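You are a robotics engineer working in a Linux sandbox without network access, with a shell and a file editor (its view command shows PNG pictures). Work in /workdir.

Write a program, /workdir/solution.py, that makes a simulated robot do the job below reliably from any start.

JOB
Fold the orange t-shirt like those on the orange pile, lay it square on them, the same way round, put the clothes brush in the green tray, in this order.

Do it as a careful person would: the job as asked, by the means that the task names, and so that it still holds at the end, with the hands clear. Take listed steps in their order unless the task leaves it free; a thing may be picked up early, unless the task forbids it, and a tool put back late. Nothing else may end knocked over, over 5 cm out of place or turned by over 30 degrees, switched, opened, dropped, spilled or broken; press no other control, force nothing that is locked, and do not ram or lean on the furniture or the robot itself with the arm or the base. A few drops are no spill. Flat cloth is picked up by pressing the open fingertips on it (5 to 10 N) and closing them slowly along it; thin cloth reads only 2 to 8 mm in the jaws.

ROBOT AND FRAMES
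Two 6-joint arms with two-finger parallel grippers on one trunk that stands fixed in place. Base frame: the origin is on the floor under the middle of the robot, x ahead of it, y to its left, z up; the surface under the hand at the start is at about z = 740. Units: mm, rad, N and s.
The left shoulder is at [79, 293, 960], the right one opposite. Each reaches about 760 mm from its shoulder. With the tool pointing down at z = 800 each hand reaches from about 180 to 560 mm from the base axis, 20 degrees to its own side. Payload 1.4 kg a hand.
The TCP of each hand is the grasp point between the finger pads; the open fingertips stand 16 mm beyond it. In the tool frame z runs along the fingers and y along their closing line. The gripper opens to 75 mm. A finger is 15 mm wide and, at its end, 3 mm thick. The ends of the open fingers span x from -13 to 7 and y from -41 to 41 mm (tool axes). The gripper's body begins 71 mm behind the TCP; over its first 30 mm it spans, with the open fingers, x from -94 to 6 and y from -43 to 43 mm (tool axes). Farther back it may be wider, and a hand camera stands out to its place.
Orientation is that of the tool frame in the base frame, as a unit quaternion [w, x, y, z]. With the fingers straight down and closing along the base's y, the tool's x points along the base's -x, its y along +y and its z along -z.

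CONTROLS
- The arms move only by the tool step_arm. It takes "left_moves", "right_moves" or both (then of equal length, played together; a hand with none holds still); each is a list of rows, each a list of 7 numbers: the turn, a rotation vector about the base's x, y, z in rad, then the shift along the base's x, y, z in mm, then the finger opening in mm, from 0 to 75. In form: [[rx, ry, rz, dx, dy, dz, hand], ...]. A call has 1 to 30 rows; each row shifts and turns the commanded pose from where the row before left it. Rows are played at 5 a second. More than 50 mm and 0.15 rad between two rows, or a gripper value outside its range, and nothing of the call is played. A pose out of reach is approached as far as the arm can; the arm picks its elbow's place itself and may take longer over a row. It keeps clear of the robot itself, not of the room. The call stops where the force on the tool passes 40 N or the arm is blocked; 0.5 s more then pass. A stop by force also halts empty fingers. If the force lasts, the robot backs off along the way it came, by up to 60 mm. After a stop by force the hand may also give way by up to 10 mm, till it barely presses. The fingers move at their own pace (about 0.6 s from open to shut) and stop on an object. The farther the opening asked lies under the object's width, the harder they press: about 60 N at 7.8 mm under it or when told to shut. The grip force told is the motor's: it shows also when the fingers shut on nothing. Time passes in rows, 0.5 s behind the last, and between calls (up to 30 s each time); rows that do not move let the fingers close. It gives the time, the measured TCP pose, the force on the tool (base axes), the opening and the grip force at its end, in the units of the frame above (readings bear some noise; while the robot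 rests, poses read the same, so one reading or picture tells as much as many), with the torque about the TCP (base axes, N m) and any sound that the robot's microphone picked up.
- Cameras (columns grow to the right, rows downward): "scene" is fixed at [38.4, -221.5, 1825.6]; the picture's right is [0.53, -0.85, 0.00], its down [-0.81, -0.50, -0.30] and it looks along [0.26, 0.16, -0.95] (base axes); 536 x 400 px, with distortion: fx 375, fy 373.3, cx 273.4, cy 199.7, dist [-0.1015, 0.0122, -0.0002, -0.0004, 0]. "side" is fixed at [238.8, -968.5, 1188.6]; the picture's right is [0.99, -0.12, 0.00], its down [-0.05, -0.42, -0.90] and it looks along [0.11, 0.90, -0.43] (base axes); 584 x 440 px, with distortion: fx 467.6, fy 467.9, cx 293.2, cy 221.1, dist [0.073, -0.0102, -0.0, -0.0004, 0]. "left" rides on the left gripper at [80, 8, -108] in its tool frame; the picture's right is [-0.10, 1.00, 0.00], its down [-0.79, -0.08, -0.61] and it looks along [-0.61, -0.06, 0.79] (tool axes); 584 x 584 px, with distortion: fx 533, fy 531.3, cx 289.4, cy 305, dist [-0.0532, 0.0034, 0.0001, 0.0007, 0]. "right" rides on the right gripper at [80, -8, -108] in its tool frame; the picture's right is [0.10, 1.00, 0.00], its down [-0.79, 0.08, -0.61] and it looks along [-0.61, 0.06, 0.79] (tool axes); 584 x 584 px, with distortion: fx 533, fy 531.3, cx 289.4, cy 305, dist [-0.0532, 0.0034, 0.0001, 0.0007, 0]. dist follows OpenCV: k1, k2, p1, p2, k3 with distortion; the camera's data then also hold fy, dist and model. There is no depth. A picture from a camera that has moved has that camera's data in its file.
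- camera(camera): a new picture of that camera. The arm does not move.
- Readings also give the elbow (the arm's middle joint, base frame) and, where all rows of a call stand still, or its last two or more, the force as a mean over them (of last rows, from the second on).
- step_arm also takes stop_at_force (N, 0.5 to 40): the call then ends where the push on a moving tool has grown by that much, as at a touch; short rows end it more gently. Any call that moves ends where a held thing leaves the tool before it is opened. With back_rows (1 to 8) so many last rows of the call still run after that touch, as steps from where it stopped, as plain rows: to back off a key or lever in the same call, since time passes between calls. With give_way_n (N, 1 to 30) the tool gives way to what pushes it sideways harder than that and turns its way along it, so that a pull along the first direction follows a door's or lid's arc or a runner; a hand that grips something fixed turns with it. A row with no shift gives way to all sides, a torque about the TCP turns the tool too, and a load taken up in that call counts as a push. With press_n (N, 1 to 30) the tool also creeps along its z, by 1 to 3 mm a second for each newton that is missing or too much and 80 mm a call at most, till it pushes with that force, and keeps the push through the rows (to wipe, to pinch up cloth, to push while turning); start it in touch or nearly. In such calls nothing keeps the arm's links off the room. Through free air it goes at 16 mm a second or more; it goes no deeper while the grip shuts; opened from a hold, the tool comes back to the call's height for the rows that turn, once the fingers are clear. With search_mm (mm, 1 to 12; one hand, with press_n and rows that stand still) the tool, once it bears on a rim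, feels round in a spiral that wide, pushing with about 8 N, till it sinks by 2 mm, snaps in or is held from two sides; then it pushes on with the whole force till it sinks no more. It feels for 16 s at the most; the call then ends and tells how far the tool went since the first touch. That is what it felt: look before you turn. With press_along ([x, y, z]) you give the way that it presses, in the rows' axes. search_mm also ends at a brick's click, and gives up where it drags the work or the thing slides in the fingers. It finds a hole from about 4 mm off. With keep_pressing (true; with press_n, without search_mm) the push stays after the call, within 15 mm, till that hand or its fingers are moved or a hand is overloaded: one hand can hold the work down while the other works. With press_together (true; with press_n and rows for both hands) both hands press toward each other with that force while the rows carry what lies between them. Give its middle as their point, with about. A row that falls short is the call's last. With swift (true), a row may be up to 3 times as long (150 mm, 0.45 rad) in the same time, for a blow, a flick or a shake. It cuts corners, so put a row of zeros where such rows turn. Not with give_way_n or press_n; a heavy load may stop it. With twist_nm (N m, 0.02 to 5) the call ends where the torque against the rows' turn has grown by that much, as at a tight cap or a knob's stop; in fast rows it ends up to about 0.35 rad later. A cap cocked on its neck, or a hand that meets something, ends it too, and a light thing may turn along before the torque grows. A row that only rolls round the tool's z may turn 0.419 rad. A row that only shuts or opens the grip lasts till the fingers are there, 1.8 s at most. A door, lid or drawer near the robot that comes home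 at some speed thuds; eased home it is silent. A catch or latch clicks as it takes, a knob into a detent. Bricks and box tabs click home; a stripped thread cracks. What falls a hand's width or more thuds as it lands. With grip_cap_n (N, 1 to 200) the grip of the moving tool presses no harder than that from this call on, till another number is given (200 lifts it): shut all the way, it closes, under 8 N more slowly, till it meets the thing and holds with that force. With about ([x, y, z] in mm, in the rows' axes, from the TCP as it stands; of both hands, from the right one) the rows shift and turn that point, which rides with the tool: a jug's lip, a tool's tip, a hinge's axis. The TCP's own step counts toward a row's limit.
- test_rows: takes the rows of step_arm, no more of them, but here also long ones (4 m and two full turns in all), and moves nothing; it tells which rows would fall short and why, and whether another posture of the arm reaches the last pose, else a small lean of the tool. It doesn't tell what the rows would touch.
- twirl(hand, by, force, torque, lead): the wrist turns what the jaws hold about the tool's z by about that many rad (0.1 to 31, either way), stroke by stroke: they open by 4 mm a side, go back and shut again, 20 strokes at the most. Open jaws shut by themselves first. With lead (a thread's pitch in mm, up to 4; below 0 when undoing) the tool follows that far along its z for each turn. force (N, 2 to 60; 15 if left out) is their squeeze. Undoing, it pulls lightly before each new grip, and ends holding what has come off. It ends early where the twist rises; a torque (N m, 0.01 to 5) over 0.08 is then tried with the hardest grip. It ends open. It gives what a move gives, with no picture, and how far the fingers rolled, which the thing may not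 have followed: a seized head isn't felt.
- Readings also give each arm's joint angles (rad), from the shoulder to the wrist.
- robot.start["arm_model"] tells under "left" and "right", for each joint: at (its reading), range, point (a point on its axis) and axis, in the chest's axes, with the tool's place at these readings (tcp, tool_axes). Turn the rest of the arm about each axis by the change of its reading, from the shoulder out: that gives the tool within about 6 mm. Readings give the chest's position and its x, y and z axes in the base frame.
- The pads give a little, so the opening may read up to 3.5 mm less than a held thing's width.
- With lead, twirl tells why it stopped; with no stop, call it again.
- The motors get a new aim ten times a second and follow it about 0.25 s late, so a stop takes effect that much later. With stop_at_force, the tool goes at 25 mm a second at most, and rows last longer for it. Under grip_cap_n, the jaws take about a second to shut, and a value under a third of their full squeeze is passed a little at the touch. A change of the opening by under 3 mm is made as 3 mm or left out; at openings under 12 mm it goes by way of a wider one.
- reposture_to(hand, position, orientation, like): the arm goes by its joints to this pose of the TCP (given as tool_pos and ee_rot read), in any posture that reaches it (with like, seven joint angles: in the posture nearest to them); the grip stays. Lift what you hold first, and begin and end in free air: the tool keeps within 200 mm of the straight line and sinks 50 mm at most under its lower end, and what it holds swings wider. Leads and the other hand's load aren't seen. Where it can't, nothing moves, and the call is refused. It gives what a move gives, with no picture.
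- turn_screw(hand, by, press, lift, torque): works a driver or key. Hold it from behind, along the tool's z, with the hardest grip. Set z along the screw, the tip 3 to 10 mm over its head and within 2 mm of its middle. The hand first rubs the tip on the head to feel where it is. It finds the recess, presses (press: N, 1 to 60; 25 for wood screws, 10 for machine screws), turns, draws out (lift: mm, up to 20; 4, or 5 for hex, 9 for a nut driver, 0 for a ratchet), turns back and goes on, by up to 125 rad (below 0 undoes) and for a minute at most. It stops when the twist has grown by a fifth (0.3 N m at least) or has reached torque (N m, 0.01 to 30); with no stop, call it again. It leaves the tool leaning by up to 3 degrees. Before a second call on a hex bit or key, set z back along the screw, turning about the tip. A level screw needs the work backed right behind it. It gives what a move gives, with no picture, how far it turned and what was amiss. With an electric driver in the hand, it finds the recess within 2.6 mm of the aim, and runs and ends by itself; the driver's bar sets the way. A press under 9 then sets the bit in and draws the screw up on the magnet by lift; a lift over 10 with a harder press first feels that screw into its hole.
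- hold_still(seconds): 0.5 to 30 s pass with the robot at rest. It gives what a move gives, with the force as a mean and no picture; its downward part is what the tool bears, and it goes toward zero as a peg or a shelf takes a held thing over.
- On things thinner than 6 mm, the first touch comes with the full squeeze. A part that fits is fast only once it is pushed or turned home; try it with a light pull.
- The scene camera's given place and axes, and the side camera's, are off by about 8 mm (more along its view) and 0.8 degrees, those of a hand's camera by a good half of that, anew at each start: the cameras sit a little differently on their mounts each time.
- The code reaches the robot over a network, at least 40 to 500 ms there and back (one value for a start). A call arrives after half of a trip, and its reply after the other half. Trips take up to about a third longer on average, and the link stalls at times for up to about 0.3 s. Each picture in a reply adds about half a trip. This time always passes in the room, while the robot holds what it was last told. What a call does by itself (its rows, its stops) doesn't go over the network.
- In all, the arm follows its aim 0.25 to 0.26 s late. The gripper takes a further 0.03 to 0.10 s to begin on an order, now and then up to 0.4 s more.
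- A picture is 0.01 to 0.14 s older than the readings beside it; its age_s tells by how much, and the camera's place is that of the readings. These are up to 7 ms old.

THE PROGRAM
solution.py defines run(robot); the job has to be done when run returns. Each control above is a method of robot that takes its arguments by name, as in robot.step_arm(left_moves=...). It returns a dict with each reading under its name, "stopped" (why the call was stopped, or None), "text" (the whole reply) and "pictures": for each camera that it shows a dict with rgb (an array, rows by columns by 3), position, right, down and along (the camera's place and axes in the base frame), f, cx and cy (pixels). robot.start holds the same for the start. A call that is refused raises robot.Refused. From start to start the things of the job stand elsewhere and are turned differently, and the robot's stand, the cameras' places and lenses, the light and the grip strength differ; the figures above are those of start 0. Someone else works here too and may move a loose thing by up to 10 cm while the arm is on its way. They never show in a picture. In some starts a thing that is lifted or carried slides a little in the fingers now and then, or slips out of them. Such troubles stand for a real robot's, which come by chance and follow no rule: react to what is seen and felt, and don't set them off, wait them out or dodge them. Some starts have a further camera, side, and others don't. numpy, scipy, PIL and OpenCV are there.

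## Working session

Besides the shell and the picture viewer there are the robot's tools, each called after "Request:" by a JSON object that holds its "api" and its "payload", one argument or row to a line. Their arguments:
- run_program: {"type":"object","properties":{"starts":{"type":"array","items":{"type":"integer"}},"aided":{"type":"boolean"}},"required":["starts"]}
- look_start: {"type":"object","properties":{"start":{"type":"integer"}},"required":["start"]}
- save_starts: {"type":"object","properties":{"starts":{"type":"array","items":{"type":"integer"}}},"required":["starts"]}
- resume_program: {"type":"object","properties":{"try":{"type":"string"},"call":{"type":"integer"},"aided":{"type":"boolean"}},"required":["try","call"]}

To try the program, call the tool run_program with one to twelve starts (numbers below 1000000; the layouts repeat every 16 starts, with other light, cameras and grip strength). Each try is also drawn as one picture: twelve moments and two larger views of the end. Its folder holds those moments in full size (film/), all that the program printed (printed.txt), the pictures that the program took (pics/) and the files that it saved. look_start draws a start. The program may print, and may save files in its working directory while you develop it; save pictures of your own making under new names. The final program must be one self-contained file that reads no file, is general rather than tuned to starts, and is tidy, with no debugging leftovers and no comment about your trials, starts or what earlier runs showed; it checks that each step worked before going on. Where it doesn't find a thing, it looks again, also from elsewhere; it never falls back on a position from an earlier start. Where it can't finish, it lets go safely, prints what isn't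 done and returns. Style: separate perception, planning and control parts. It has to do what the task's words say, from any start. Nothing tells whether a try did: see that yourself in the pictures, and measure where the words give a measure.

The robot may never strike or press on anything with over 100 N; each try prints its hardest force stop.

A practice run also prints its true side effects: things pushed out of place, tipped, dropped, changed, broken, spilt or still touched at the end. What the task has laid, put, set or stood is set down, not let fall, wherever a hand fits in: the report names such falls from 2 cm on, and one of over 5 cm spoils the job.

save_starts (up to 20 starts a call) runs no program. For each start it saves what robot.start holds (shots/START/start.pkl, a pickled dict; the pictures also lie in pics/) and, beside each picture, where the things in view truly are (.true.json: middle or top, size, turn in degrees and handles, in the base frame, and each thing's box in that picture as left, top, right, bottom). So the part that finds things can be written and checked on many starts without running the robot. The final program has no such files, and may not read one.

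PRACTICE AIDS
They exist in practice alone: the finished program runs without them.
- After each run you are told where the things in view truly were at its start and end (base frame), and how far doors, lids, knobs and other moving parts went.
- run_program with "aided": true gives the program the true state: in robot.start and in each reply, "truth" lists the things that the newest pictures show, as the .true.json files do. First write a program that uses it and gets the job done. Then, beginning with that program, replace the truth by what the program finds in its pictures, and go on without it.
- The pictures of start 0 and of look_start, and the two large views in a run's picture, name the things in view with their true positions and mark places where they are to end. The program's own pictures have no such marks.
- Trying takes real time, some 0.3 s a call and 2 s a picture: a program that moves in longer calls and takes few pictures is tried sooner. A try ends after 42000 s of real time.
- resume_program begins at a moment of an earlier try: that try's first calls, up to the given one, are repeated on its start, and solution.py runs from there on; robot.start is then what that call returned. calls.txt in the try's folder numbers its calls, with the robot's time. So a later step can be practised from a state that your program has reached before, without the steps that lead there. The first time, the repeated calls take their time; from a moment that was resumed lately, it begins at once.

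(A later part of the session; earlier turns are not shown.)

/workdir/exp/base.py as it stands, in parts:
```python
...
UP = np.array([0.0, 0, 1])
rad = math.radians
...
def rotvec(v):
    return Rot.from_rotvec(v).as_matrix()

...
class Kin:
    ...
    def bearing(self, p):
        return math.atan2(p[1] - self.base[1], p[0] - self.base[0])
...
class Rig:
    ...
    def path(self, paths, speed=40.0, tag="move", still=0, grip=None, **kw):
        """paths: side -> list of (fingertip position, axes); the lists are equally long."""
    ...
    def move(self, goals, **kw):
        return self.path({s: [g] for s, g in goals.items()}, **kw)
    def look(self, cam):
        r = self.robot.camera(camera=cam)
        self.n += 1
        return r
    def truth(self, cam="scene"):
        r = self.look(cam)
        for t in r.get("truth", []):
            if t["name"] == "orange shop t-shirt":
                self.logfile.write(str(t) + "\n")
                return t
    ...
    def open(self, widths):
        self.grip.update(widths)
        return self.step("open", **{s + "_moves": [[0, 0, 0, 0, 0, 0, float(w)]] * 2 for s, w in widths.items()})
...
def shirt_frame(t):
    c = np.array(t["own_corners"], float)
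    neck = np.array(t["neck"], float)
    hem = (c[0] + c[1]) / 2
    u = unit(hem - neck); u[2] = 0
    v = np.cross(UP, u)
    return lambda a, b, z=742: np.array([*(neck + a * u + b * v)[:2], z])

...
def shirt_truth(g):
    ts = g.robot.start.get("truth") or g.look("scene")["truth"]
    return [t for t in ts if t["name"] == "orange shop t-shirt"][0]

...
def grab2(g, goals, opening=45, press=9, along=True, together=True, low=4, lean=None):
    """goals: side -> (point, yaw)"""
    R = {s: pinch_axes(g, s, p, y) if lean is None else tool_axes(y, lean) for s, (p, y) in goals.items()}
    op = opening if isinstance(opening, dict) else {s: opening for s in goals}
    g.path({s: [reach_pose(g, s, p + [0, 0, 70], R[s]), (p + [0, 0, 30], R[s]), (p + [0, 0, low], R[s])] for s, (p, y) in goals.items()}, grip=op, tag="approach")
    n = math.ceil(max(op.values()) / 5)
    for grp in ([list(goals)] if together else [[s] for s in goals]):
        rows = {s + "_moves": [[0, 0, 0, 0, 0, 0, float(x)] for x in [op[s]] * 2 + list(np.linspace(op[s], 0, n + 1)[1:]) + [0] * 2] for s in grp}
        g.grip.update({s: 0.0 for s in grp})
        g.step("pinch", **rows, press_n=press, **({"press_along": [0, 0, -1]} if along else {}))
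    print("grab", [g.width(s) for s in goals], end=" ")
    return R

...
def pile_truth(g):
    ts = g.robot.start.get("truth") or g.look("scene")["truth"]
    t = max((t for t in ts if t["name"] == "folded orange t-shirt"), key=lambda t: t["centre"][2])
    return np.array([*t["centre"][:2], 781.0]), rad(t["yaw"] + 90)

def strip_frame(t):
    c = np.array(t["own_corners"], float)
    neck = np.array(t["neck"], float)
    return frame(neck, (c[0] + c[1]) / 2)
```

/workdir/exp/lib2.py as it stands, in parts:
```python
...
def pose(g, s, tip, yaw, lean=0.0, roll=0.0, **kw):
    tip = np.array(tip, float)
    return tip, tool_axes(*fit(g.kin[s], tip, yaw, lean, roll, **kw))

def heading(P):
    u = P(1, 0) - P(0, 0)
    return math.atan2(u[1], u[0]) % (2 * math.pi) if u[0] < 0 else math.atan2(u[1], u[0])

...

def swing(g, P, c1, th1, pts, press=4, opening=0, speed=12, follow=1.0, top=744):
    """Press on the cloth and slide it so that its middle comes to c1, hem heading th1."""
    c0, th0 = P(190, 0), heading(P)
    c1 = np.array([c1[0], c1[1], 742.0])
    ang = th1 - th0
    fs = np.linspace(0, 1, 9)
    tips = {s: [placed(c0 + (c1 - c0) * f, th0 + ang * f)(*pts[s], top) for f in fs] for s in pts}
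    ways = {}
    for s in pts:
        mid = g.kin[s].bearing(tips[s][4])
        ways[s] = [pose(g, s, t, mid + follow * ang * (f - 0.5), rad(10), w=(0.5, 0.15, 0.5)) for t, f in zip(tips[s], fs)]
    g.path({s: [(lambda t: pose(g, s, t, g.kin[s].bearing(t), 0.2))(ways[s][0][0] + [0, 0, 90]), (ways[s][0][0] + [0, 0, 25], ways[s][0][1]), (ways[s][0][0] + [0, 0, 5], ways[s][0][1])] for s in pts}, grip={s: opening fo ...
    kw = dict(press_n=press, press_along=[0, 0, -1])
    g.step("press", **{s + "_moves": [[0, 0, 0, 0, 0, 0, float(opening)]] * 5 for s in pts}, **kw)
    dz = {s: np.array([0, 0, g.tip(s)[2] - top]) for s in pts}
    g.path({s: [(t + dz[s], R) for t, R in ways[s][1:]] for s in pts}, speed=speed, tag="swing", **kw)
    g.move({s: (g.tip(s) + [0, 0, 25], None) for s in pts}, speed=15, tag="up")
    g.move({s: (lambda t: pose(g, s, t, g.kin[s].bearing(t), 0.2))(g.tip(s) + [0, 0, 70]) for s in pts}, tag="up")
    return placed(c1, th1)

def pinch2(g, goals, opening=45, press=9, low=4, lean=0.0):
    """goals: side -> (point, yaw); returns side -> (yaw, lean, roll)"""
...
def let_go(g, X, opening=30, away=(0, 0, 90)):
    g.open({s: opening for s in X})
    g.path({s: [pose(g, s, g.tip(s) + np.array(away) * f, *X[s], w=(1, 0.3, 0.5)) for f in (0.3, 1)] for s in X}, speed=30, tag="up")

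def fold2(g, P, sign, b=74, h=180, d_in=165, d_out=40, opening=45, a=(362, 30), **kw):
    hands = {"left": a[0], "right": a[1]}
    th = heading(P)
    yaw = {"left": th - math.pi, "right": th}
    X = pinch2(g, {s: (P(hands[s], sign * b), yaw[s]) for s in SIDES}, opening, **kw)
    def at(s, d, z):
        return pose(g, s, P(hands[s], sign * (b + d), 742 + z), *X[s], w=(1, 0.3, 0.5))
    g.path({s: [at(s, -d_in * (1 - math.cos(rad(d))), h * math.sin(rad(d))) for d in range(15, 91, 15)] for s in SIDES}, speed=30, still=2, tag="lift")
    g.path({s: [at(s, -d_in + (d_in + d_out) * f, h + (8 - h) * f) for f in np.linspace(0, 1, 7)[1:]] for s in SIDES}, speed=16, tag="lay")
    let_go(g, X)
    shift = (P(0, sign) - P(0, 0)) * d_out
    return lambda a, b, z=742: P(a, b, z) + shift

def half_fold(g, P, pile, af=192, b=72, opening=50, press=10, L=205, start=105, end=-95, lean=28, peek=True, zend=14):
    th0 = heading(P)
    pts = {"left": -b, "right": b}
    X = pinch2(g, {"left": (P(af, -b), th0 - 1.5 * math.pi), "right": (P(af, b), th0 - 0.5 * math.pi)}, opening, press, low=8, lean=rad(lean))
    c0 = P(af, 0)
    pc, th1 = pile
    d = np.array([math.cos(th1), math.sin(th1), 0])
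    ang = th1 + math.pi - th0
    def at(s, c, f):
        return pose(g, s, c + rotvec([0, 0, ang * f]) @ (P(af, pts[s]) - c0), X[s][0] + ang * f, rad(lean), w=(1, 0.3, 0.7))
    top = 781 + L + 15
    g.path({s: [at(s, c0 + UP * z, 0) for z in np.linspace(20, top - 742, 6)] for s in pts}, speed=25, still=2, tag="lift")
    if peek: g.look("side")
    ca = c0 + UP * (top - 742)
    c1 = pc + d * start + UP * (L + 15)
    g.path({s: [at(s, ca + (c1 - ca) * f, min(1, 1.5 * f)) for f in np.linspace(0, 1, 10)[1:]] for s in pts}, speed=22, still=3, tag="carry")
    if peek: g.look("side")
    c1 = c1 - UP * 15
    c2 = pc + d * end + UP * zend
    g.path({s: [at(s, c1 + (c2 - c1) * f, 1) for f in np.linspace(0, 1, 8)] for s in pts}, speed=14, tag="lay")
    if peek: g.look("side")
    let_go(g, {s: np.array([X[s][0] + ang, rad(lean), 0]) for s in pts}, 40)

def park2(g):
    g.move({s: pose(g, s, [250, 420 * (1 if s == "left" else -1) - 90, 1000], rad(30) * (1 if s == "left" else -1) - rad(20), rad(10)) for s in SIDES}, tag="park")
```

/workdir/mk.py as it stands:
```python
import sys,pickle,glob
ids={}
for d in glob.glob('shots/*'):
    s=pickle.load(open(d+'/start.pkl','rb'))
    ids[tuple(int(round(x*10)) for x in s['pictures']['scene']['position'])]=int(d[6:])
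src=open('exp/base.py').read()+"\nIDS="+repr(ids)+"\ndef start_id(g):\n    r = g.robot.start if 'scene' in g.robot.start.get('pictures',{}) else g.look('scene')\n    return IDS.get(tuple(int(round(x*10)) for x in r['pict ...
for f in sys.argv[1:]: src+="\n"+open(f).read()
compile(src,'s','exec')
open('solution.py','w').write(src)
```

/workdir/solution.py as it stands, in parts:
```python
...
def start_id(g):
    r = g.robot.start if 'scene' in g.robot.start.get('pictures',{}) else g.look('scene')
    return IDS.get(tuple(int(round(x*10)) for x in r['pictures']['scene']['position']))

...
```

View /workdir/tmp/a.png

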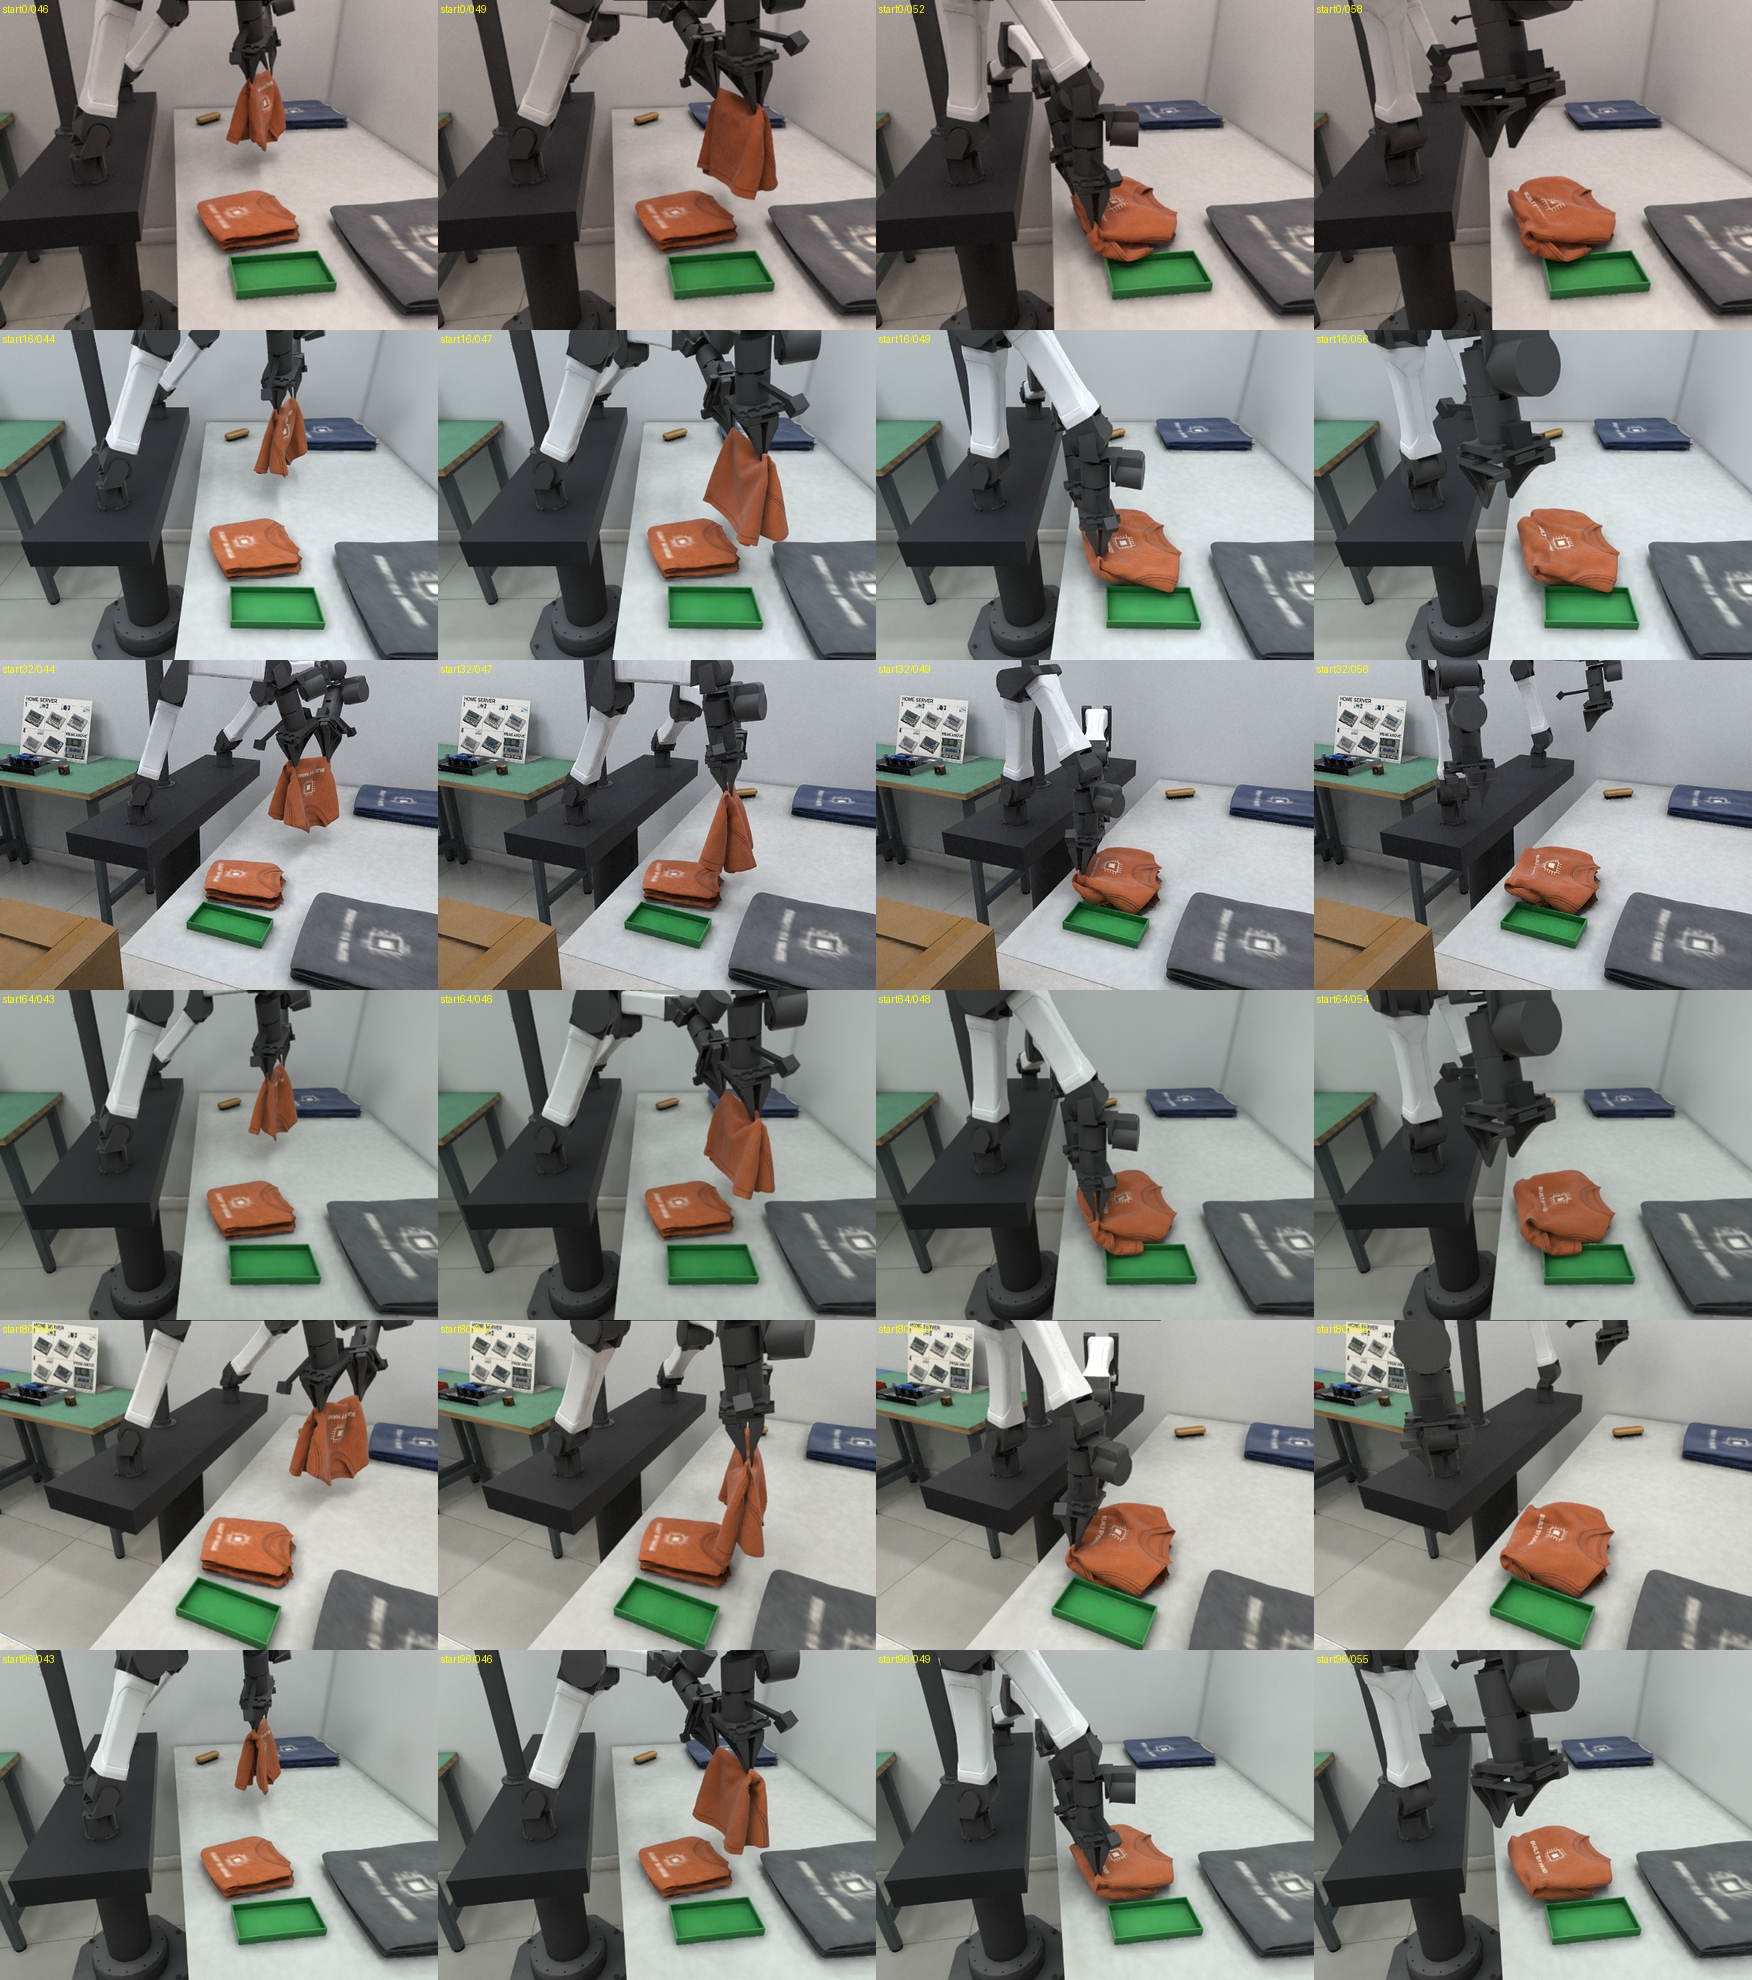

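Request:
{"api": "save_starts", "payload": {
  "starts": [160,176]
}}

```text
shots/160: start.pkl, pics/000_scene.true.json, pics/000_right.true.json, pics/000_left.true.json, pics/000_side.true.json
shots/176: start.pkl, pics/000_scene.true.json, pics/000_right.true.json, pics/000_left.true.json, pics/000_side.true.json
```

```bash
cd /workdir && python3 - <<'E'
import re
s=open('exp/lib2.py').read()
# swing: per-hand openings and yaws
s=s.replace('''def swing(g, P, c1, th1, pts, press=4, opening=0, speed=12, follow=1.0, top=744):''','''def swing(g, P, c1, th1, pts, press=4, opening=0, speed=12, follow=1.0, top=744, yaws={}):''')
s=s.replace('''        mid = g.kin[s].bearing(tips[s][4])
''','''        mid = yaws[s] + ang / 2 if s in yaws else g.kin[s].bearing(tips[s][4])
''')
s=s.replace('''    ang = th1 - th0
    fs =''','''    ang = th1 - th0
    op = opening if isinstance(opening, dict) else {s: opening for s in pts}
    fs =''')
s=s.replace('grip={s: opening for s in pts}, tag="approach")\n    kw','grip=op, tag="approach")\n    kw').replace('float(opening)]] * 5','float(op[s])]] * 5')
s=s.replace('''    yaw = {"left": th - math.pi, "right": th}
    X = pinch2''','''    yaw = {"left": th - math.pi, "right": th if th < rad(120) else th - math.pi}
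    X = pinch2''')
i=s.index('def half_fold'); j=s.index('def park2')
s=s[:i]+'''def half_fold(g, P, pile, af=192, b=58, opening=50, press=10, L=205, start=150, end=-90, lean=32, zend=14, sink=25, roll=0, table=False):
    th0 = heading(P)
    pts = {"left": -b, "right": b}
    X = pinch2(g, {"left": (P(af, -b), th0 - 1.5 * math.pi), "right": (P(af, b), th0 - 0.5 * math.pi)}, opening, press, low=10, lean=rad(lean))
    c0 = P(af, 0)
    u = P(1, 0) - P(0, 0)
    pc, th1 = pile
    d = np.array([math.cos(th1), math.sin(th1), 0])
    ang = th1 + math.pi - th0
    def at(s, c, f, r=0):
        return pose(g, s, c + rotvec([0, 0, ang * f]) @ (P(af, pts[s]) - c0), X[s][0] + ang * f, rad(lean), r * (1 if s == "left" else -1), w=(1, 0.3, 0.7))
    if table:
        way = [c0 + UP * 40, c0 + UP * table * 0.7 - u * 10, c0 + UP * table + u * 30, c0 + UP * table + u * 110, c0 + UP * 60 + u * 190]
        g.path({s: [at(s, c, 0) for c in way] for s in pts}, speed=25, still=2, tag="roll")
        g.look("side")
        c0b = way[-1]
    top = 781 + L + 15
    g.path({s: [at(s, c0 + UP * z, 0) for z in np.linspace(20, top - 742, 6)] for s in pts}, speed=25, still=2, tag="lift")
    ca = c0 + UP * (top - 742)
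    c1 = pc + d * start + UP * (L + 15)
    g.path({s: [at(s, ca + (c1 - ca) * f, min(1, 1.5 * f), roll * f) for f in np.linspace(0, 1, 10)[1:]] for s in pts}, speed=22, still=3, tag="carry")
    g.look("side"); g.look("scene")
    c1 = c1 - UP * (15 + sink)
    c2 = pc + d * end + UP * zend
    g.path({s: [at(s, c1 + (c2 - c1) * f, 1, roll) for f in np.linspace(0, 0.5, 4)] for s in pts}, speed=14, tag="lay")
    g.look("side")
    g.path({s: [at(s, c1 + (c2 - c1) * f, 1, roll) for f in np.linspace(0.5, 1, 4)[1:]] for s in pts}, speed=14, tag="lay")
    let_go(g, {s: np.array([X[s][0] + ang, rad(lean), 0]) for s in pts}, 40)

def inspect(g, pile):
    pc, th = pile
    d = np.array([math.cos(th), math.sin(th), 0])
    g.move({"left": pose(g, "left", [250, 330, 1000], 0.1, 0.2), "right": pose(g, "right", pc - 95 * d + UP * 200, th, rad(-25))}, tag="inspect", grip={"right": 75})
    g.look("right")

'''+s[j:]
open('exp/lib2.py','w').write(s)
E
cat > exp/e8.py <<'E'
def run(robot):
    g = Rig(robot)
    t = shirt_truth(g)
    P = shirt_frame(t)
    pile = pile_truth(g)
    k = start_id(g) // 16
    yc = t["centre"][1]
    V = [dict(b=62, turn="open"), dict(b=56, turn="open"), dict(b=68, turn="open"), dict(b=62, turn="trail"),
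         dict(b=62, turn="none"), dict(b=56, turn="none"), dict(b=62, turn="none", h=dict(opening=70, press=14)), dict(b=62, turn="none", h=dict(start=185, sink=45)),
         dict(b=62, turn="open", h=dict(start=115, sink=10, roll=rad(45))), dict(b=62, turn="open", h=dict(b=45, lean=40)), dict(b=62, turn="open", h=dict(start=185, sink=45, roll=rad(45))), dict(b=62, turn="trail", h=dict(opening=70, press=14, af=205))][k]
    P = swing(g, P, (500, yc - 15), rad(95), {"left": (320, 110), "right": (50, -100)})
    if V["turn"] == "none":
        P = swing(g, P, (470, yc - 5), rad(150), {"left": (320, -30), "right": (60, 30)})
    park2(g); P = strip_frame(g.truth())
    b = V["b"]
    P = fold2(g, P, 1, b=b, h=180, d_in=150)
    P = fold2(g, P, -1, b=b, h=2 * b + 32, d_in=2 * b + 17)
    park2(g); P = strip_frame(g.truth())
    if V["turn"] == "open":
        P = swing(g, P, (470, yc - 50), rad(155), {"left": (335, 0), "right": (70, 0)}, top=750, opening={"left": 75, "right": 0}, yaws={"left": heading(P) - math.pi})
    elif V["turn"] == "trail":
        P = swing(g, P, (470, yc - 50), rad(155), {"left": (345, -45), "right": (70, 30)}, top=750)
    park2(g); P = strip_frame(g.truth())
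    half_fold(g, P, pile, **V.get("h", {}))
    inspect(g, pile)
    park2(g); g.truth()
    g.look("side")
E
python3 mk.py exp/lib2.py exp/e8.py && python3 tmp/dry.py 0 64 112 128 160
```

```text
--- 0
pinch {'l': [0.0, 0.0, 0.0], 'r': [0.0, 0.0, 0.0]} [0.0, 0.0]
pinch {'l': [0.0, 0.0, 0.0], 'r': [0.0, 0.0, 0.0]} [0.0, 0.0]
pinch {'l': [0.0, 32.0, 0.0], 'r': [0.0, 32.0, 0.0]} [0.0, 0.0]
clock 118 cpu 1.5
--- 64
pinch {'l': [0.0, 0.0, 0.0], 'r': [0.0, 20.0, 0.0]} [0.0, 0.0]
pinch {'l': [0.0, 0.0, 0.0], 'r': [5.0, 47.0, 1.0]} [0.0, 0.0]
pinch {'l': [0.0, 32.0, 0.0], 'r': [0.0, 32.0, 0.0]} [0.0, 0.0]
clock 111 cpu 1.4
--- 112
pinch {'l': [0.0, 0.0, 0.0], 'r': [0.0, 20.0, 0.0]} [0.0, 0.0]
pinch {'l': [0.0, 0.0, 0.0], 'r': [5.0, 47.0, 1.0]} [0.0, 0.0]
pinch {'l': [0.0, 32.0, 0.0], 'r': [0.0, 32.0, 0.0]} [0.0, 0.0]
clock 110 cpu 1.4
--- 128
pinch {'l': [0.0, 0.0, 0.0], 'r': [0.0, 0.0, 0.0]} [0.0, 0.0]
pinch {'l': [0.0, 0.0, 0.0], 'r': [0.0, 0.0, 0.0]} [0.0, 0.0]
pinch {'l': [0.0, 32.0, 0.0], 'r': [0.0, 32.0, 0.0]} [0.0, 0.0]
   !! reach right up -5
clock 120 cpu 1.2
--- 160
pinch {'l': [0.0, 0.0, 0.0], 'r': [0.0, 0.0, 0.0]} [0.0, 0.0]
pinch {'l': [0.0, 0.0, 0.0], 'r': [0.0, 0.0, 0.0]} [0.0, 0.0]
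pinch {'l': [0.0, 32.0, 0.0], 'r': [0.0, 32.0, 0.0]} [0.0, 0.0]
   !! reach right up -5
clock 121 cpu 1.2
```

```bash
cd /workdir && sed -i 's/(470, yc - 5), rad(150)/(460, yc), rad(143)/' exp/e8.py && python3 mk.py exp/lib2.py exp/e8.py && python3 tmp/dry.py 64
```

```text
--- 64
pinch {'l': [0.0, 0.0, 0.0], 'r': [0.0, 11.0, 0.0]} [0.0, 0.0]
pinch {'l': [0.0, 0.0, 0.0], 'r': [5.0, 43.0, 1.0]} [0.0, 0.0]
pinch {'l': [0.0, 32.0, 0.0], 'r': [0.0, 32.0, 0.0]} [0.0, 0.0]
clock 111 cpu 1.5
```

Request:
{"api": "run_program", "payload": {
  "starts": [0,16,32,48,64,80,96,112,128,144,160,176],
  "aided": true
}}

```text
start 0: the program ran to its end; ended at 140 s after 45 calls; force stops 0; side effects: none; picture: runs/012_start0/film.png
truly, at the start (base frame, mm): orange shop t-shirt middle [462.0, 35.0, 742.0], its own corners (two of the hem, then the upper outer ends) [[672.0, -109.0, 742.0], [662.0, 192.0, 743.0], [353.0, 261.0, 743.0], [369.0, -199.0, 743.0]], the middle of its top edge [282.0, 29.0, 742.0], 100% lying open; clothes brush middle [363.0, 385.0, 755.0], turned -51.0 degrees; green tray top [405.0, -495.0, 744.0], turned -90.0 degrees; folded orange t-shirt middle [377.0, -326.0, 770.0], turned -76.0 degrees; folded orange t-shirt middle [384.0, -327.0, 750.0], turned -78.0 degrees
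truly, at the end (base frame, mm): orange shop t-shirt middle [376.0, -331.0, 791.0], its own corners (two of the hem, then the upper outer ends) [[446.0, -260.0, 787.0], [460.0, -433.0, 763.0], [463.0, -345.0, 782.0], [414.0, -344.0, 796.0]], the middle of its top edge [468.0, -293.0, 782.0], 33% lying open; clothes brush middle [363.0, 385.0, 755.0], turned -51.0 degrees; green tray top [405.0, -495.0, 744.0], turned -90.0 degrees; green tray middle [405.0, -495.0, 750.0], turned -90.0 degrees; folded orange t-shirt middle [388.0, -335.0, 770.0], turned -75.0 degrees; folded orange t-shirt middle [396.0, -336.0, 750.0], turned -78.0 degrees
pinch {'l': [0.0, 0.0, 0.0], 'r': [0.0, 0.0, 0.0]} [5.0, 4.5]
pinch {'l': [0.0, 0.0, 0.0], 'r': [0.0, 0.0, 0.0]} [2.9, 3.1]
pinch {'l': [0.0, 31.0, 0.0], 'r': [0.0, 32.0, 0.0]} [4.8, 4.8]

start 16: the program ran to its end; ended at 133 s after 45 calls; force stops 0; side effects: none; picture: runs/012_start16/film.png
truly, at the start (base frame, mm): orange shop t-shirt middle [462.0, 35.0, 742.0], its own corners (two of the hem, then the upper outer ends) [[672.0, -109.0, 742.0], [662.0, 192.0, 743.0], [353.0, 261.0, 743.0], [369.0, -199.0, 743.0]], the middle of its top edge [282.0, 29.0, 742.0], 100% lying open; clothes brush middle [363.0, 385.0, 755.0], turned -51.0 degrees; green tray top [405.0, -495.0, 744.0], turned -90.0 degrees; folded orange t-shirt middle [377.0, -326.0, 770.0], turned -76.0 degrees; folded orange t-shirt middle [384.0, -327.0, 750.0], turned -78.0 degrees
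truly, at the end (base frame, mm): orange shop t-shirt middle [374.0, -315.0, 793.0], its own corners (two of the hem, then the upper outer ends) [[446.0, -249.0, 785.0], [454.0, -403.0, 787.0], [444.0, -320.0, 792.0], [425.0, -305.0, 784.0]], the middle of its top edge [470.0, -282.0, 782.0], 31% lying open; clothes brush middle [363.0, 385.0, 755.0], turned -51.0 degrees; green tray top [405.0, -495.0, 744.0], turned -90.0 degrees; green tray middle [405.0, -495.0, 750.0], turned -90.0 degrees; folded orange t-shirt middle [387.0, -332.0, 770.0], turned -75.0 degrees; folded orange t-shirt middle [394.0, -333.0, 750.0], turned -78.0 degrees
pinch {'l': [0.0, 0.0, 0.0], 'r': [0.0, 0.0, 0.0]} [4.6, 4.1]
pinch {'l': [0.0, 0.0, 0.0], 'r': [0.0, 0.0, 0.0]} [4.6, 4.9]
pinch {'l': [0.0, 32.0, 0.0], 'r': [0.0, 32.0, 0.0]} [6.4, 4.3]

start 32: the program ran to its end; ended at 133 s after 45 calls; force stops 0; side effects: none; picture: runs/012_start32/film.png
truly, at the start (base frame, mm): orange shop t-shirt middle [462.0, 35.0, 742.0], its own corners (two of the hem, then the upper outer ends) [[672.0, -109.0, 742.0], [662.0, 192.0, 743.0], [353.0, 261.0, 743.0], [369.0, -199.0, 743.0]], the middle of its top edge [282.0, 29.0, 742.0], 100% lying open; clothes brush middle [363.0, 385.0, 755.0], turned -51.0 degrees; green tray top [405.0, -495.0, 744.0], turned -90.0 degrees; folded orange t-shirt middle [377.0, -326.0, 770.0], turned -76.0 degrees; folded orange t-shirt middle [384.0, -327.0, 750.0], turned -78.0 degrees
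truly, at the end (base frame, mm): orange shop t-shirt middle [367.0, -351.0, 788.0], its own corners (two of the hem, then the upper outer ends) [[425.0, -226.0, 791.0], [442.0, -431.0, 753.0], [433.0, -352.0, 786.0], [415.0, -336.0, 790.0]], the middle of its top edge [468.0, -319.0, 782.0], 35% lying open; clothes brush middle [363.0, 385.0, 755.0], turned -51.0 degrees; green tray top [405.0, -495.0, 744.0], turned -90.0 degrees; green tray middle [405.0, -495.0, 750.0], turned -90.0 degrees; folded orange t-shirt middle [385.0, -333.0, 750.0], turned -76.0 degrees
pinch {'l': [0.0, 0.0, 0.0], 'r': [0.0, 0.0, 0.0]} [5.4, 3.3]
pinch {'l': [0.0, 0.0, 0.0], 'r': [0.0, 0.0, 0.0]} [3.0, 3.9]
pinch {'l': [1.0, 26.0, 0.0], 'r': [0.0, 32.0, 0.0]} [13.8, 13.8]

start 48: the program ran to its end; ended at 134 s after 45 calls; force stops 0; side effects: none; picture: runs/012_start48/film.png
truly, at the start (base frame, mm): orange shop t-shirt middle [462.0, 35.0, 742.0], its own corners (two of the hem, then the upper outer ends) [[672.0, -109.0, 742.0], [662.0, 192.0, 743.0], [353.0, 261.0, 743.0], [369.0, -199.0, 743.0]], the middle of its top edge [282.0, 29.0, 742.0], 100% lying open; clothes brush middle [363.0, 385.0, 755.0], turned -51.0 degrees; green tray top [405.0, -495.0, 744.0], turned -90.0 degrees; folded orange t-shirt middle [377.0, -326.0, 770.0], turned -76.0 degrees; folded orange t-shirt middle [384.0, -327.0, 750.0], turned -78.0 degrees; green tray middle [405.0, -495.0, 750.0], turned -90.0 degrees
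truly, at the end (base frame, mm): orange shop t-shirt middle [369.0, -345.0, 791.0], its own corners (two of the hem, then the upper outer ends) [[434.0, -245.0, 793.0], [435.0, -426.0, 742.0], [456.0, -355.0, 783.0], [410.0, -339.0, 795.0]], the middle of its top edge [461.0, -299.0, 782.0], 32% lying open; clothes brush middle [363.0, 385.0, 755.0], turned -51.0 degrees; green tray top [405.0, -495.0, 744.0], turned -90.0 degrees; green tray middle [405.0, -495.0, 750.0], turned -90.0 degrees; folded orange t-shirt middle [377.0, -328.0, 770.0], turned -74.0 degrees; folded orange t-shirt middle [384.0, -329.0, 750.0], turned -77.0 degrees
pinch {'l': [0.0, 0.0, 0.0], 'r': [0.0, 0.0, 0.0]} [4.3, 3.8]
pinch {'l': [0.0, 0.0, 0.0], 'r': [0.0, 0.0, 0.0]} [5.2, 2.8]
pinch {'l': [1.0, 23.0, 1.0], 'r': [0.0, 32.0, 0.0]} [13.1, 12.7]

start 64: the program ran to its end; ended at 124 s after 45 calls; force stops 0; side effects: none; picture: runs/012_start64/film.png
truly, at the start (base frame, mm): orange shop t-shirt middle [462.0, 35.0, 742.0], its own corners (two of the hem, then the upper outer ends) [[672.0, -109.0, 742.0], [662.0, 192.0, 743.0], [353.0, 261.0, 743.0], [369.0, -199.0, 743.0]], the middle of its top edge [282.0, 29.0, 742.0], 100% lying open; clothes brush middle [363.0, 385.0, 755.0], turned -51.0 degrees; green tray top [405.0, -495.0, 744.0], turned -90.0 degrees; folded orange t-shirt middle [377.0, -326.0, 770.0], turned -76.0 degrees; folded orange t-shirt middle [384.0, -327.0, 750.0], turned -78.0 degrees
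truly, at the end (base frame, mm): orange shop t-shirt middle [370.0, -333.0, 790.0], its own corners (two of the hem, then the upper outer ends) [[443.0, -233.0, 787.0], [424.0, -419.0, 742.0], [467.0, -368.0, 782.0], [432.0, -330.0, 786.0]], the middle of its top edge [458.0, -287.0, 782.0], 33% lying open; clothes brush middle [363.0, 385.0, 755.0], turned -51.0 degrees; green tray top [405.0, -495.0, 744.0], turned -90.0 degrees; green tray middle [405.0, -495.0, 750.0], turned -90.0 degrees; folded orange t-shirt middle [378.0, -326.0, 770.0], turned -75.0 degrees; folded orange t-shirt middle [385.0, -327.0, 750.0], turned -78.0 degrees
pinch {'l': [0.0, 0.0, 0.0], 'r': [0.0, 0.0, 0.0]} [13.6, 9.2]
pinch {'l': [0.0, 0.0, 0.0], 'r': [7.0, 41.0, 1.0]} [4.0, 3.6]
pinch {'l': [2.0, 22.0, 0.0], 'r': [0.0, 32.0, 0.0]} [4.0, 3.6]

start 80: the program ran to its end; ended at 132 s after 45 calls; force stops 0; side effects: none; picture: runs/012_start80/film.png
truly, at the start (base frame, mm): orange shop t-shirt middle [462.0, 35.0, 742.0], its own corners (two of the hem, then the upper outer ends) [[672.0, -109.0, 742.0], [662.0, 192.0, 743.0], [353.0, 261.0, 743.0], [369.0, -199.0, 743.0]], the middle of its top edge [282.0, 29.0, 742.0], 100% lying open; clothes brush middle [363.0, 385.0, 755.0], turned -51.0 degrees; green tray top [405.0, -495.0, 744.0], turned -90.0 degrees; folded orange t-shirt middle [377.0, -326.0, 770.0], turned -76.0 degrees; folded orange t-shirt middle [384.0, -327.0, 750.0], turned -78.0 degrees
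truly, at the end (base frame, mm): orange shop t-shirt middle [374.0, -331.0, 792.0], its own corners (two of the hem, then the upper outer ends) [[455.0, -267.0, 783.0], [446.0, -415.0, 763.0], [458.0, -356.0, 782.0], [436.0, -355.0, 794.0]], the middle of its top edge [465.0, -286.0, 784.0], 30% lying open; clothes brush middle [363.0, 385.0, 755.0], turned -51.0 degrees; green tray top [405.0, -495.0, 744.0], turned -90.0 degrees; green tray middle [405.0, -495.0, 750.0], turned -90.0 degrees; folded orange t-shirt middle [377.0, -326.0, 770.0], turned -75.0 degrees; folded orange t-shirt middle [384.0, -327.0, 750.0], turned -78.0 degrees
pinch {'l': [0.0, 0.0, 0.0], 'r': [0.0, 0.0, 0.0]} [3.1, 3.4]
pinch {'l': [0.0, 0.0, 0.0], 'r': [5.0, 34.0, 1.0]} [4.8, 2.0]
pinch {'l': [2.0, 20.0, 0.0], 'r': [0.0, 32.0, 0.0]} [6.5, 6.1]

start 96: the program ran to its end; ended at 128 s after 45 calls; force stops 0; side effects: none; picture: runs/012_start96/film.png
truly, at the start (base frame, mm): orange shop t-shirt middle [462.0, 35.0, 742.0], its own corners (two of the hem, then the upper outer ends) [[672.0, -109.0, 742.0], [662.0, 192.0, 743.0], [353.0, 261.0, 743.0], [369.0, -199.0, 743.0]], the middle of its top edge [282.0, 29.0, 742.0], 100% lying open; clothes brush middle [363.0, 385.0, 755.0], turned -51.0 degrees; green tray top [405.0, -495.0, 744.0], turned -90.0 degrees; folded orange t-shirt middle [377.0, -326.0, 770.0], turned -76.0 degrees; folded orange t-shirt middle [384.0, -327.0, 750.0], turned -78.0 degrees
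truly, at the end (base frame, mm): orange shop t-shirt middle [368.0, -331.0, 791.0], its own corners (two of the hem, then the upper outer ends) [[445.0, -232.0, 784.0], [466.0, -400.0, 788.0], [446.0, -360.0, 787.0], [426.0, -341.0, 790.0]], the middle of its top edge [453.0, -289.0, 782.0], 30% lying open; clothes brush middle [363.0, 385.0, 755.0], turned -51.0 degrees; green tray top [405.0, -495.0, 744.0], turned -90.0 degrees; green tray middle [405.0, -495.0, 750.0], turned -90.0 degrees; folded orange t-shirt middle [390.0, -337.0, 770.0], turned -73.0 degrees; folded orange t-shirt middle [397.0, -337.0, 750.0], turned -76.0 degrees
pinch {'l': [0.0, 0.0, 0.0], 'r': [0.0, 0.0, 0.0]} [4.8, 3.8]
pinch {'l': [0.0, 0.0, 0.0], 'r': [6.0, 41.0, 1.0]} [4.6, 3.8]
pinch {'l': [1.0, 25.0, 0.0], 'r': [0.0, 32.0, 0.0]} [7.7, 7.0]

start 112: the program ran to its end; ended at 140 s after 45 calls; force stops 0; side effects: none; picture: runs/012_start112/film.png
truly, at the start (base frame, mm): orange shop t-shirt middle [462.0, 35.0, 742.0], its own corners (two of the hem, then the upper outer ends) [[672.0, -109.0, 742.0], [662.0, 192.0, 743.0], [353.0, 261.0, 743.0], [369.0, -199.0, 743.0]], the middle of its top edge [282.0, 29.0, 742.0], 100% lying open; clothes brush middle [363.0, 385.0, 755.0], turned -51.0 degrees; green tray top [405.0, -495.0, 744.0], turned -90.0 degrees; folded orange t-shirt middle [377.0, -326.0, 770.0], turned -76.0 degrees; folded orange t-shirt middle [384.0, -327.0, 750.0], turned -78.0 degrees; green tray middle [405.0, -495.0, 750.0], turned -90.0 degrees
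truly, at the end (base frame, mm): orange shop t-shirt middle [375.0, -325.0, 790.0], its own corners (two of the hem, then the upper outer ends) [[435.0, -205.0, 775.0], [453.0, -419.0, 762.0], [463.0, -377.0, 783.0], [452.0, -284.0, 784.0]], the middle of its top edge [463.0, -297.0, 786.0], 33% lying open; clothes brush middle [363.0, 385.0, 755.0], turned -51.0 degrees; green tray top [405.0, -495.0, 744.0], turned -90.0 degrees; green tray middle [405.0, -495.0, 750.0], turned -90.0 degrees; folded orange t-shirt middle [378.0, -327.0, 770.0], turned -75.0 degrees; folded orange t-shirt middle [385.0, -328.0, 750.0], turned -78.0 degrees
pinch {'l': [0.0, 0.0, 0.0], 'r': [0.0, 0.0, 0.0]} [3.8, 4.2]
pinch {'l': [0.0, 0.0, 0.0], 'r': [6.0, 41.0, 1.0]} [3.2, 2.6]
pinch {'l': [2.0, 23.0, 0.0], 'r': [0.0, 32.0, 0.0]} [5.8, 4.8]

start 128: the program ran to its end; ended at 136 s after 45 calls; force stops 0; side effects: none; picture: runs/012_start128/film.png
truly, at the start (base frame, mm): orange shop t-shirt middle [462.0, 35.0, 742.0], its own corners (two of the hem, then the upper outer ends) [[672.0, -109.0, 742.0], [662.0, 192.0, 743.0], [353.0, 261.0, 743.0], [369.0, -199.0, 743.0]], the middle of its top edge [282.0, 29.0, 742.0], 100% lying open; clothes brush middle [363.0, 385.0, 755.0], turned -51.0 degrees; green tray top [405.0, -495.0, 744.0], turned -90.0 degrees; folded orange t-shirt middle [377.0, -326.0, 770.0], turned -76.0 degrees; folded orange t-shirt middle [384.0, -327.0, 750.0], turned -78.0 degrees
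truly, at the end (base frame, mm): orange shop t-shirt middle [382.0, -338.0, 795.0], its own corners (two of the hem, then the upper outer ends) [[448.0, -235.0, 779.0], [452.0, -364.0, 790.0], [429.0, -324.0, 790.0], [443.0, -330.0, 788.0]], the middle of its top edge [482.0, -327.0, 779.0], 31% lying open; clothes brush middle [363.0, 385.0, 755.0], turned -51.0 degrees; green tray top [405.0, -495.0, 744.0], turned -90.0 degrees; green tray middle [405.0, -495.0, 750.0], turned -90.0 degrees; folded orange t-shirt middle [377.0, -326.0, 770.0], turned -76.0 degrees; folded orange t-shirt middle [384.0, -327.0, 750.0], turned -78.0 degrees
pinch {'l': [0.0, 0.0, 0.0], 'r': [0.0, 0.0, 0.0]} [5.6, 5.0]
pinch {'l': [0.0, 0.0, 0.0], 'r': [0.0, 0.0, 0.0]} [4.5, 4.2]
pinch {'l': [1.0, 25.0, 0.0], 'r': [0.0, 32.0, 0.0]} [4.5, 6.2]
   !! reach right up -7

start 144: the program ran to its end; ended at 136 s after 45 calls; force stops 1, the hardest at 50 N; side effects: none; picture: runs/012_start144/film.png
truly, at the start (base frame, mm): orange shop t-shirt middle [462.0, 35.0, 742.0], its own corners (two of the hem, then the upper outer ends) [[672.0, -109.0, 742.0], [662.0, 192.0, 743.0], [353.0, 261.0, 743.0], [369.0, -199.0, 743.0]], the middle of its top edge [282.0, 29.0, 742.0], 100% lying open; clothes brush middle [363.0, 385.0, 755.0], turned -51.0 degrees; green tray top [405.0, -495.0, 744.0], turned -90.0 degrees; folded orange t-shirt middle [377.0, -326.0, 770.0], turned -76.0 degrees; folded orange t-shirt middle [384.0, -327.0, 750.0], turned -78.0 degrees; green tray middle [405.0, -495.0, 750.0], turned -90.0 degrees
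truly, at the end (base frame, mm): orange shop t-shirt middle [369.0, -320.0, 791.0], its own corners (two of the hem, then the upper outer ends) [[432.0, -252.0, 786.0], [459.0, -382.0, 788.0], [451.0, -349.0, 787.0], [423.0, -304.0, 788.0]], the middle of its top edge [464.0, -303.0, 782.0], 30% lying open; clothes brush middle [363.0, 385.0, 755.0], turned -51.0 degrees; green tray top [405.0, -495.0, 744.0], turned -90.0 degrees; green tray middle [405.0, -495.0, 750.0], turned -90.0 degrees; folded orange t-shirt middle [385.0, -338.0, 770.0], turned -73.0 degrees; folded orange t-shirt middle [392.0, -337.0, 750.0], turned -75.0 degrees
pinch {'l': [0.0, 0.0, 0.0], 'r': [0.0, 0.0, 0.0]} [4.0, 3.8]
pinch {'l': [0.0, 0.0, 0.0], 'r': [0.0, 0.0, 0.0]} [3.6, 3.8]
pinch {'l': [1.0, 35.0, 0.0], 'r': [0.0, 40.0, 0.0]} [4.8, 6.5]

start 160: the program ran to its end; ended at 143 s after 45 calls; force stops 0; side effects: none; picture: runs/012_start160/film.png
truly, at the start (base frame, mm): orange shop t-shirt middle [462.0, 35.0, 742.0], its own corners (two of the hem, then the upper outer ends) [[672.0, -109.0, 742.0], [662.0, 192.0, 743.0], [353.0, 261.0, 743.0], [369.0, -199.0, 743.0]], the middle of its top edge [282.0, 29.0, 742.0], 100% lying open; clothes brush middle [363.0, 385.0, 755.0], turned -51.0 degrees; green tray top [405.0, -495.0, 744.0], turned -90.0 degrees; folded orange t-shirt middle [377.0, -326.0, 770.0], turned -76.0 degrees; folded orange t-shirt middle [384.0, -327.0, 750.0], turned -78.0 degrees
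truly, at the end (base frame, mm): orange shop t-shirt middle [387.0, -332.0, 792.0], its own corners (two of the hem, then the upper outer ends) [[455.0, -268.0, 780.0], [468.0, -384.0, 778.0], [453.0, -330.0, 787.0], [448.0, -339.0, 792.0]], the middle of its top edge [473.0, -314.0, 763.0], 30% lying open; clothes brush middle [363.0, 385.0, 755.0], turned -51.0 degrees; green tray top [405.0, -495.0, 744.0], turned -90.0 degrees; green tray middle [405.0, -495.0, 750.0], turned -90.0 degrees; folded orange t-shirt middle [356.0, -332.0, 770.0], turned -77.0 degrees; folded orange t-shirt middle [383.0, -327.0, 750.0], turned -78.0 degrees
pinch {'l': [0.0, 0.0, 0.0], 'r': [0.0, 0.0, 0.0]} [5.8, 6.0]
pinch {'l': [0.0, 0.0, 0.0], 'r': [0.0, 0.0, 0.0]} [4.6, 4.3]
pinch {'l': [0.0, 32.0, 0.0], 'r': [0.0, 32.0, 0.0]} [6.7, 4.3]
   !! reach right up -5

start 176: the program ran to its end; ended at 129 s after 45 calls; force stops 0; side effects: none; picture: runs/012_start176/film.png
truly, at the start (base frame, mm): orange shop t-shirt middle [462.0, 35.0, 742.0], its own corners (two of the hem, then the upper outer ends) [[672.0, -109.0, 742.0], [662.0, 192.0, 743.0], [353.0, 261.0, 743.0], [369.0, -199.0, 743.0]], the middle of its top edge [282.0, 29.0, 742.0], 100% lying open; clothes brush middle [363.0, 385.0, 755.0], turned -51.0 degrees; green tray top [405.0, -495.0, 744.0], turned -90.0 degrees; folded orange t-shirt middle [377.0, -326.0, 770.0], turned -76.0 degrees; folded orange t-shirt middle [384.0, -327.0, 750.0], turned -78.0 degrees; green tray middle [405.0, -495.0, 750.0], turned -90.0 degrees
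truly, at the end (base frame, mm): orange shop t-shirt middle [371.0, -340.0, 793.0], its own corners (two of the hem, then the upper outer ends) [[414.0, -277.0, 797.0], [444.0, -403.0, 784.0], [472.0, -378.0, 782.0], [437.0, -326.0, 790.0]], the middle of its top edge [473.0, -299.0, 784.0], 32% lying open; clothes brush middle [363.0, 385.0, 755.0], turned -51.0 degrees; green tray top [405.0, -495.0, 744.0], turned -90.0 degrees; green tray middle [405.0, -495.0, 750.0], turned -90.0 degrees; folded orange t-shirt middle [377.0, -326.0, 770.0], turned -76.0 degrees; folded orange t-shirt middle [384.0, -327.0, 750.0], turned -78.0 degrees
pinch {'l': [0.0, 0.0, 0.0], 'r': [0.0, 0.0, 0.0]} [4.6, 4.6]
pinch {'l': [0.0, 0.0, 0.0], 'r': [0.0, 0.0, 0.0]} [13.2, 12.4]
pinch {'l': [0.0, 32.0, 0.0], 'r': [0.0, 32.0, 0.0]} [6.2, 4.3]
```

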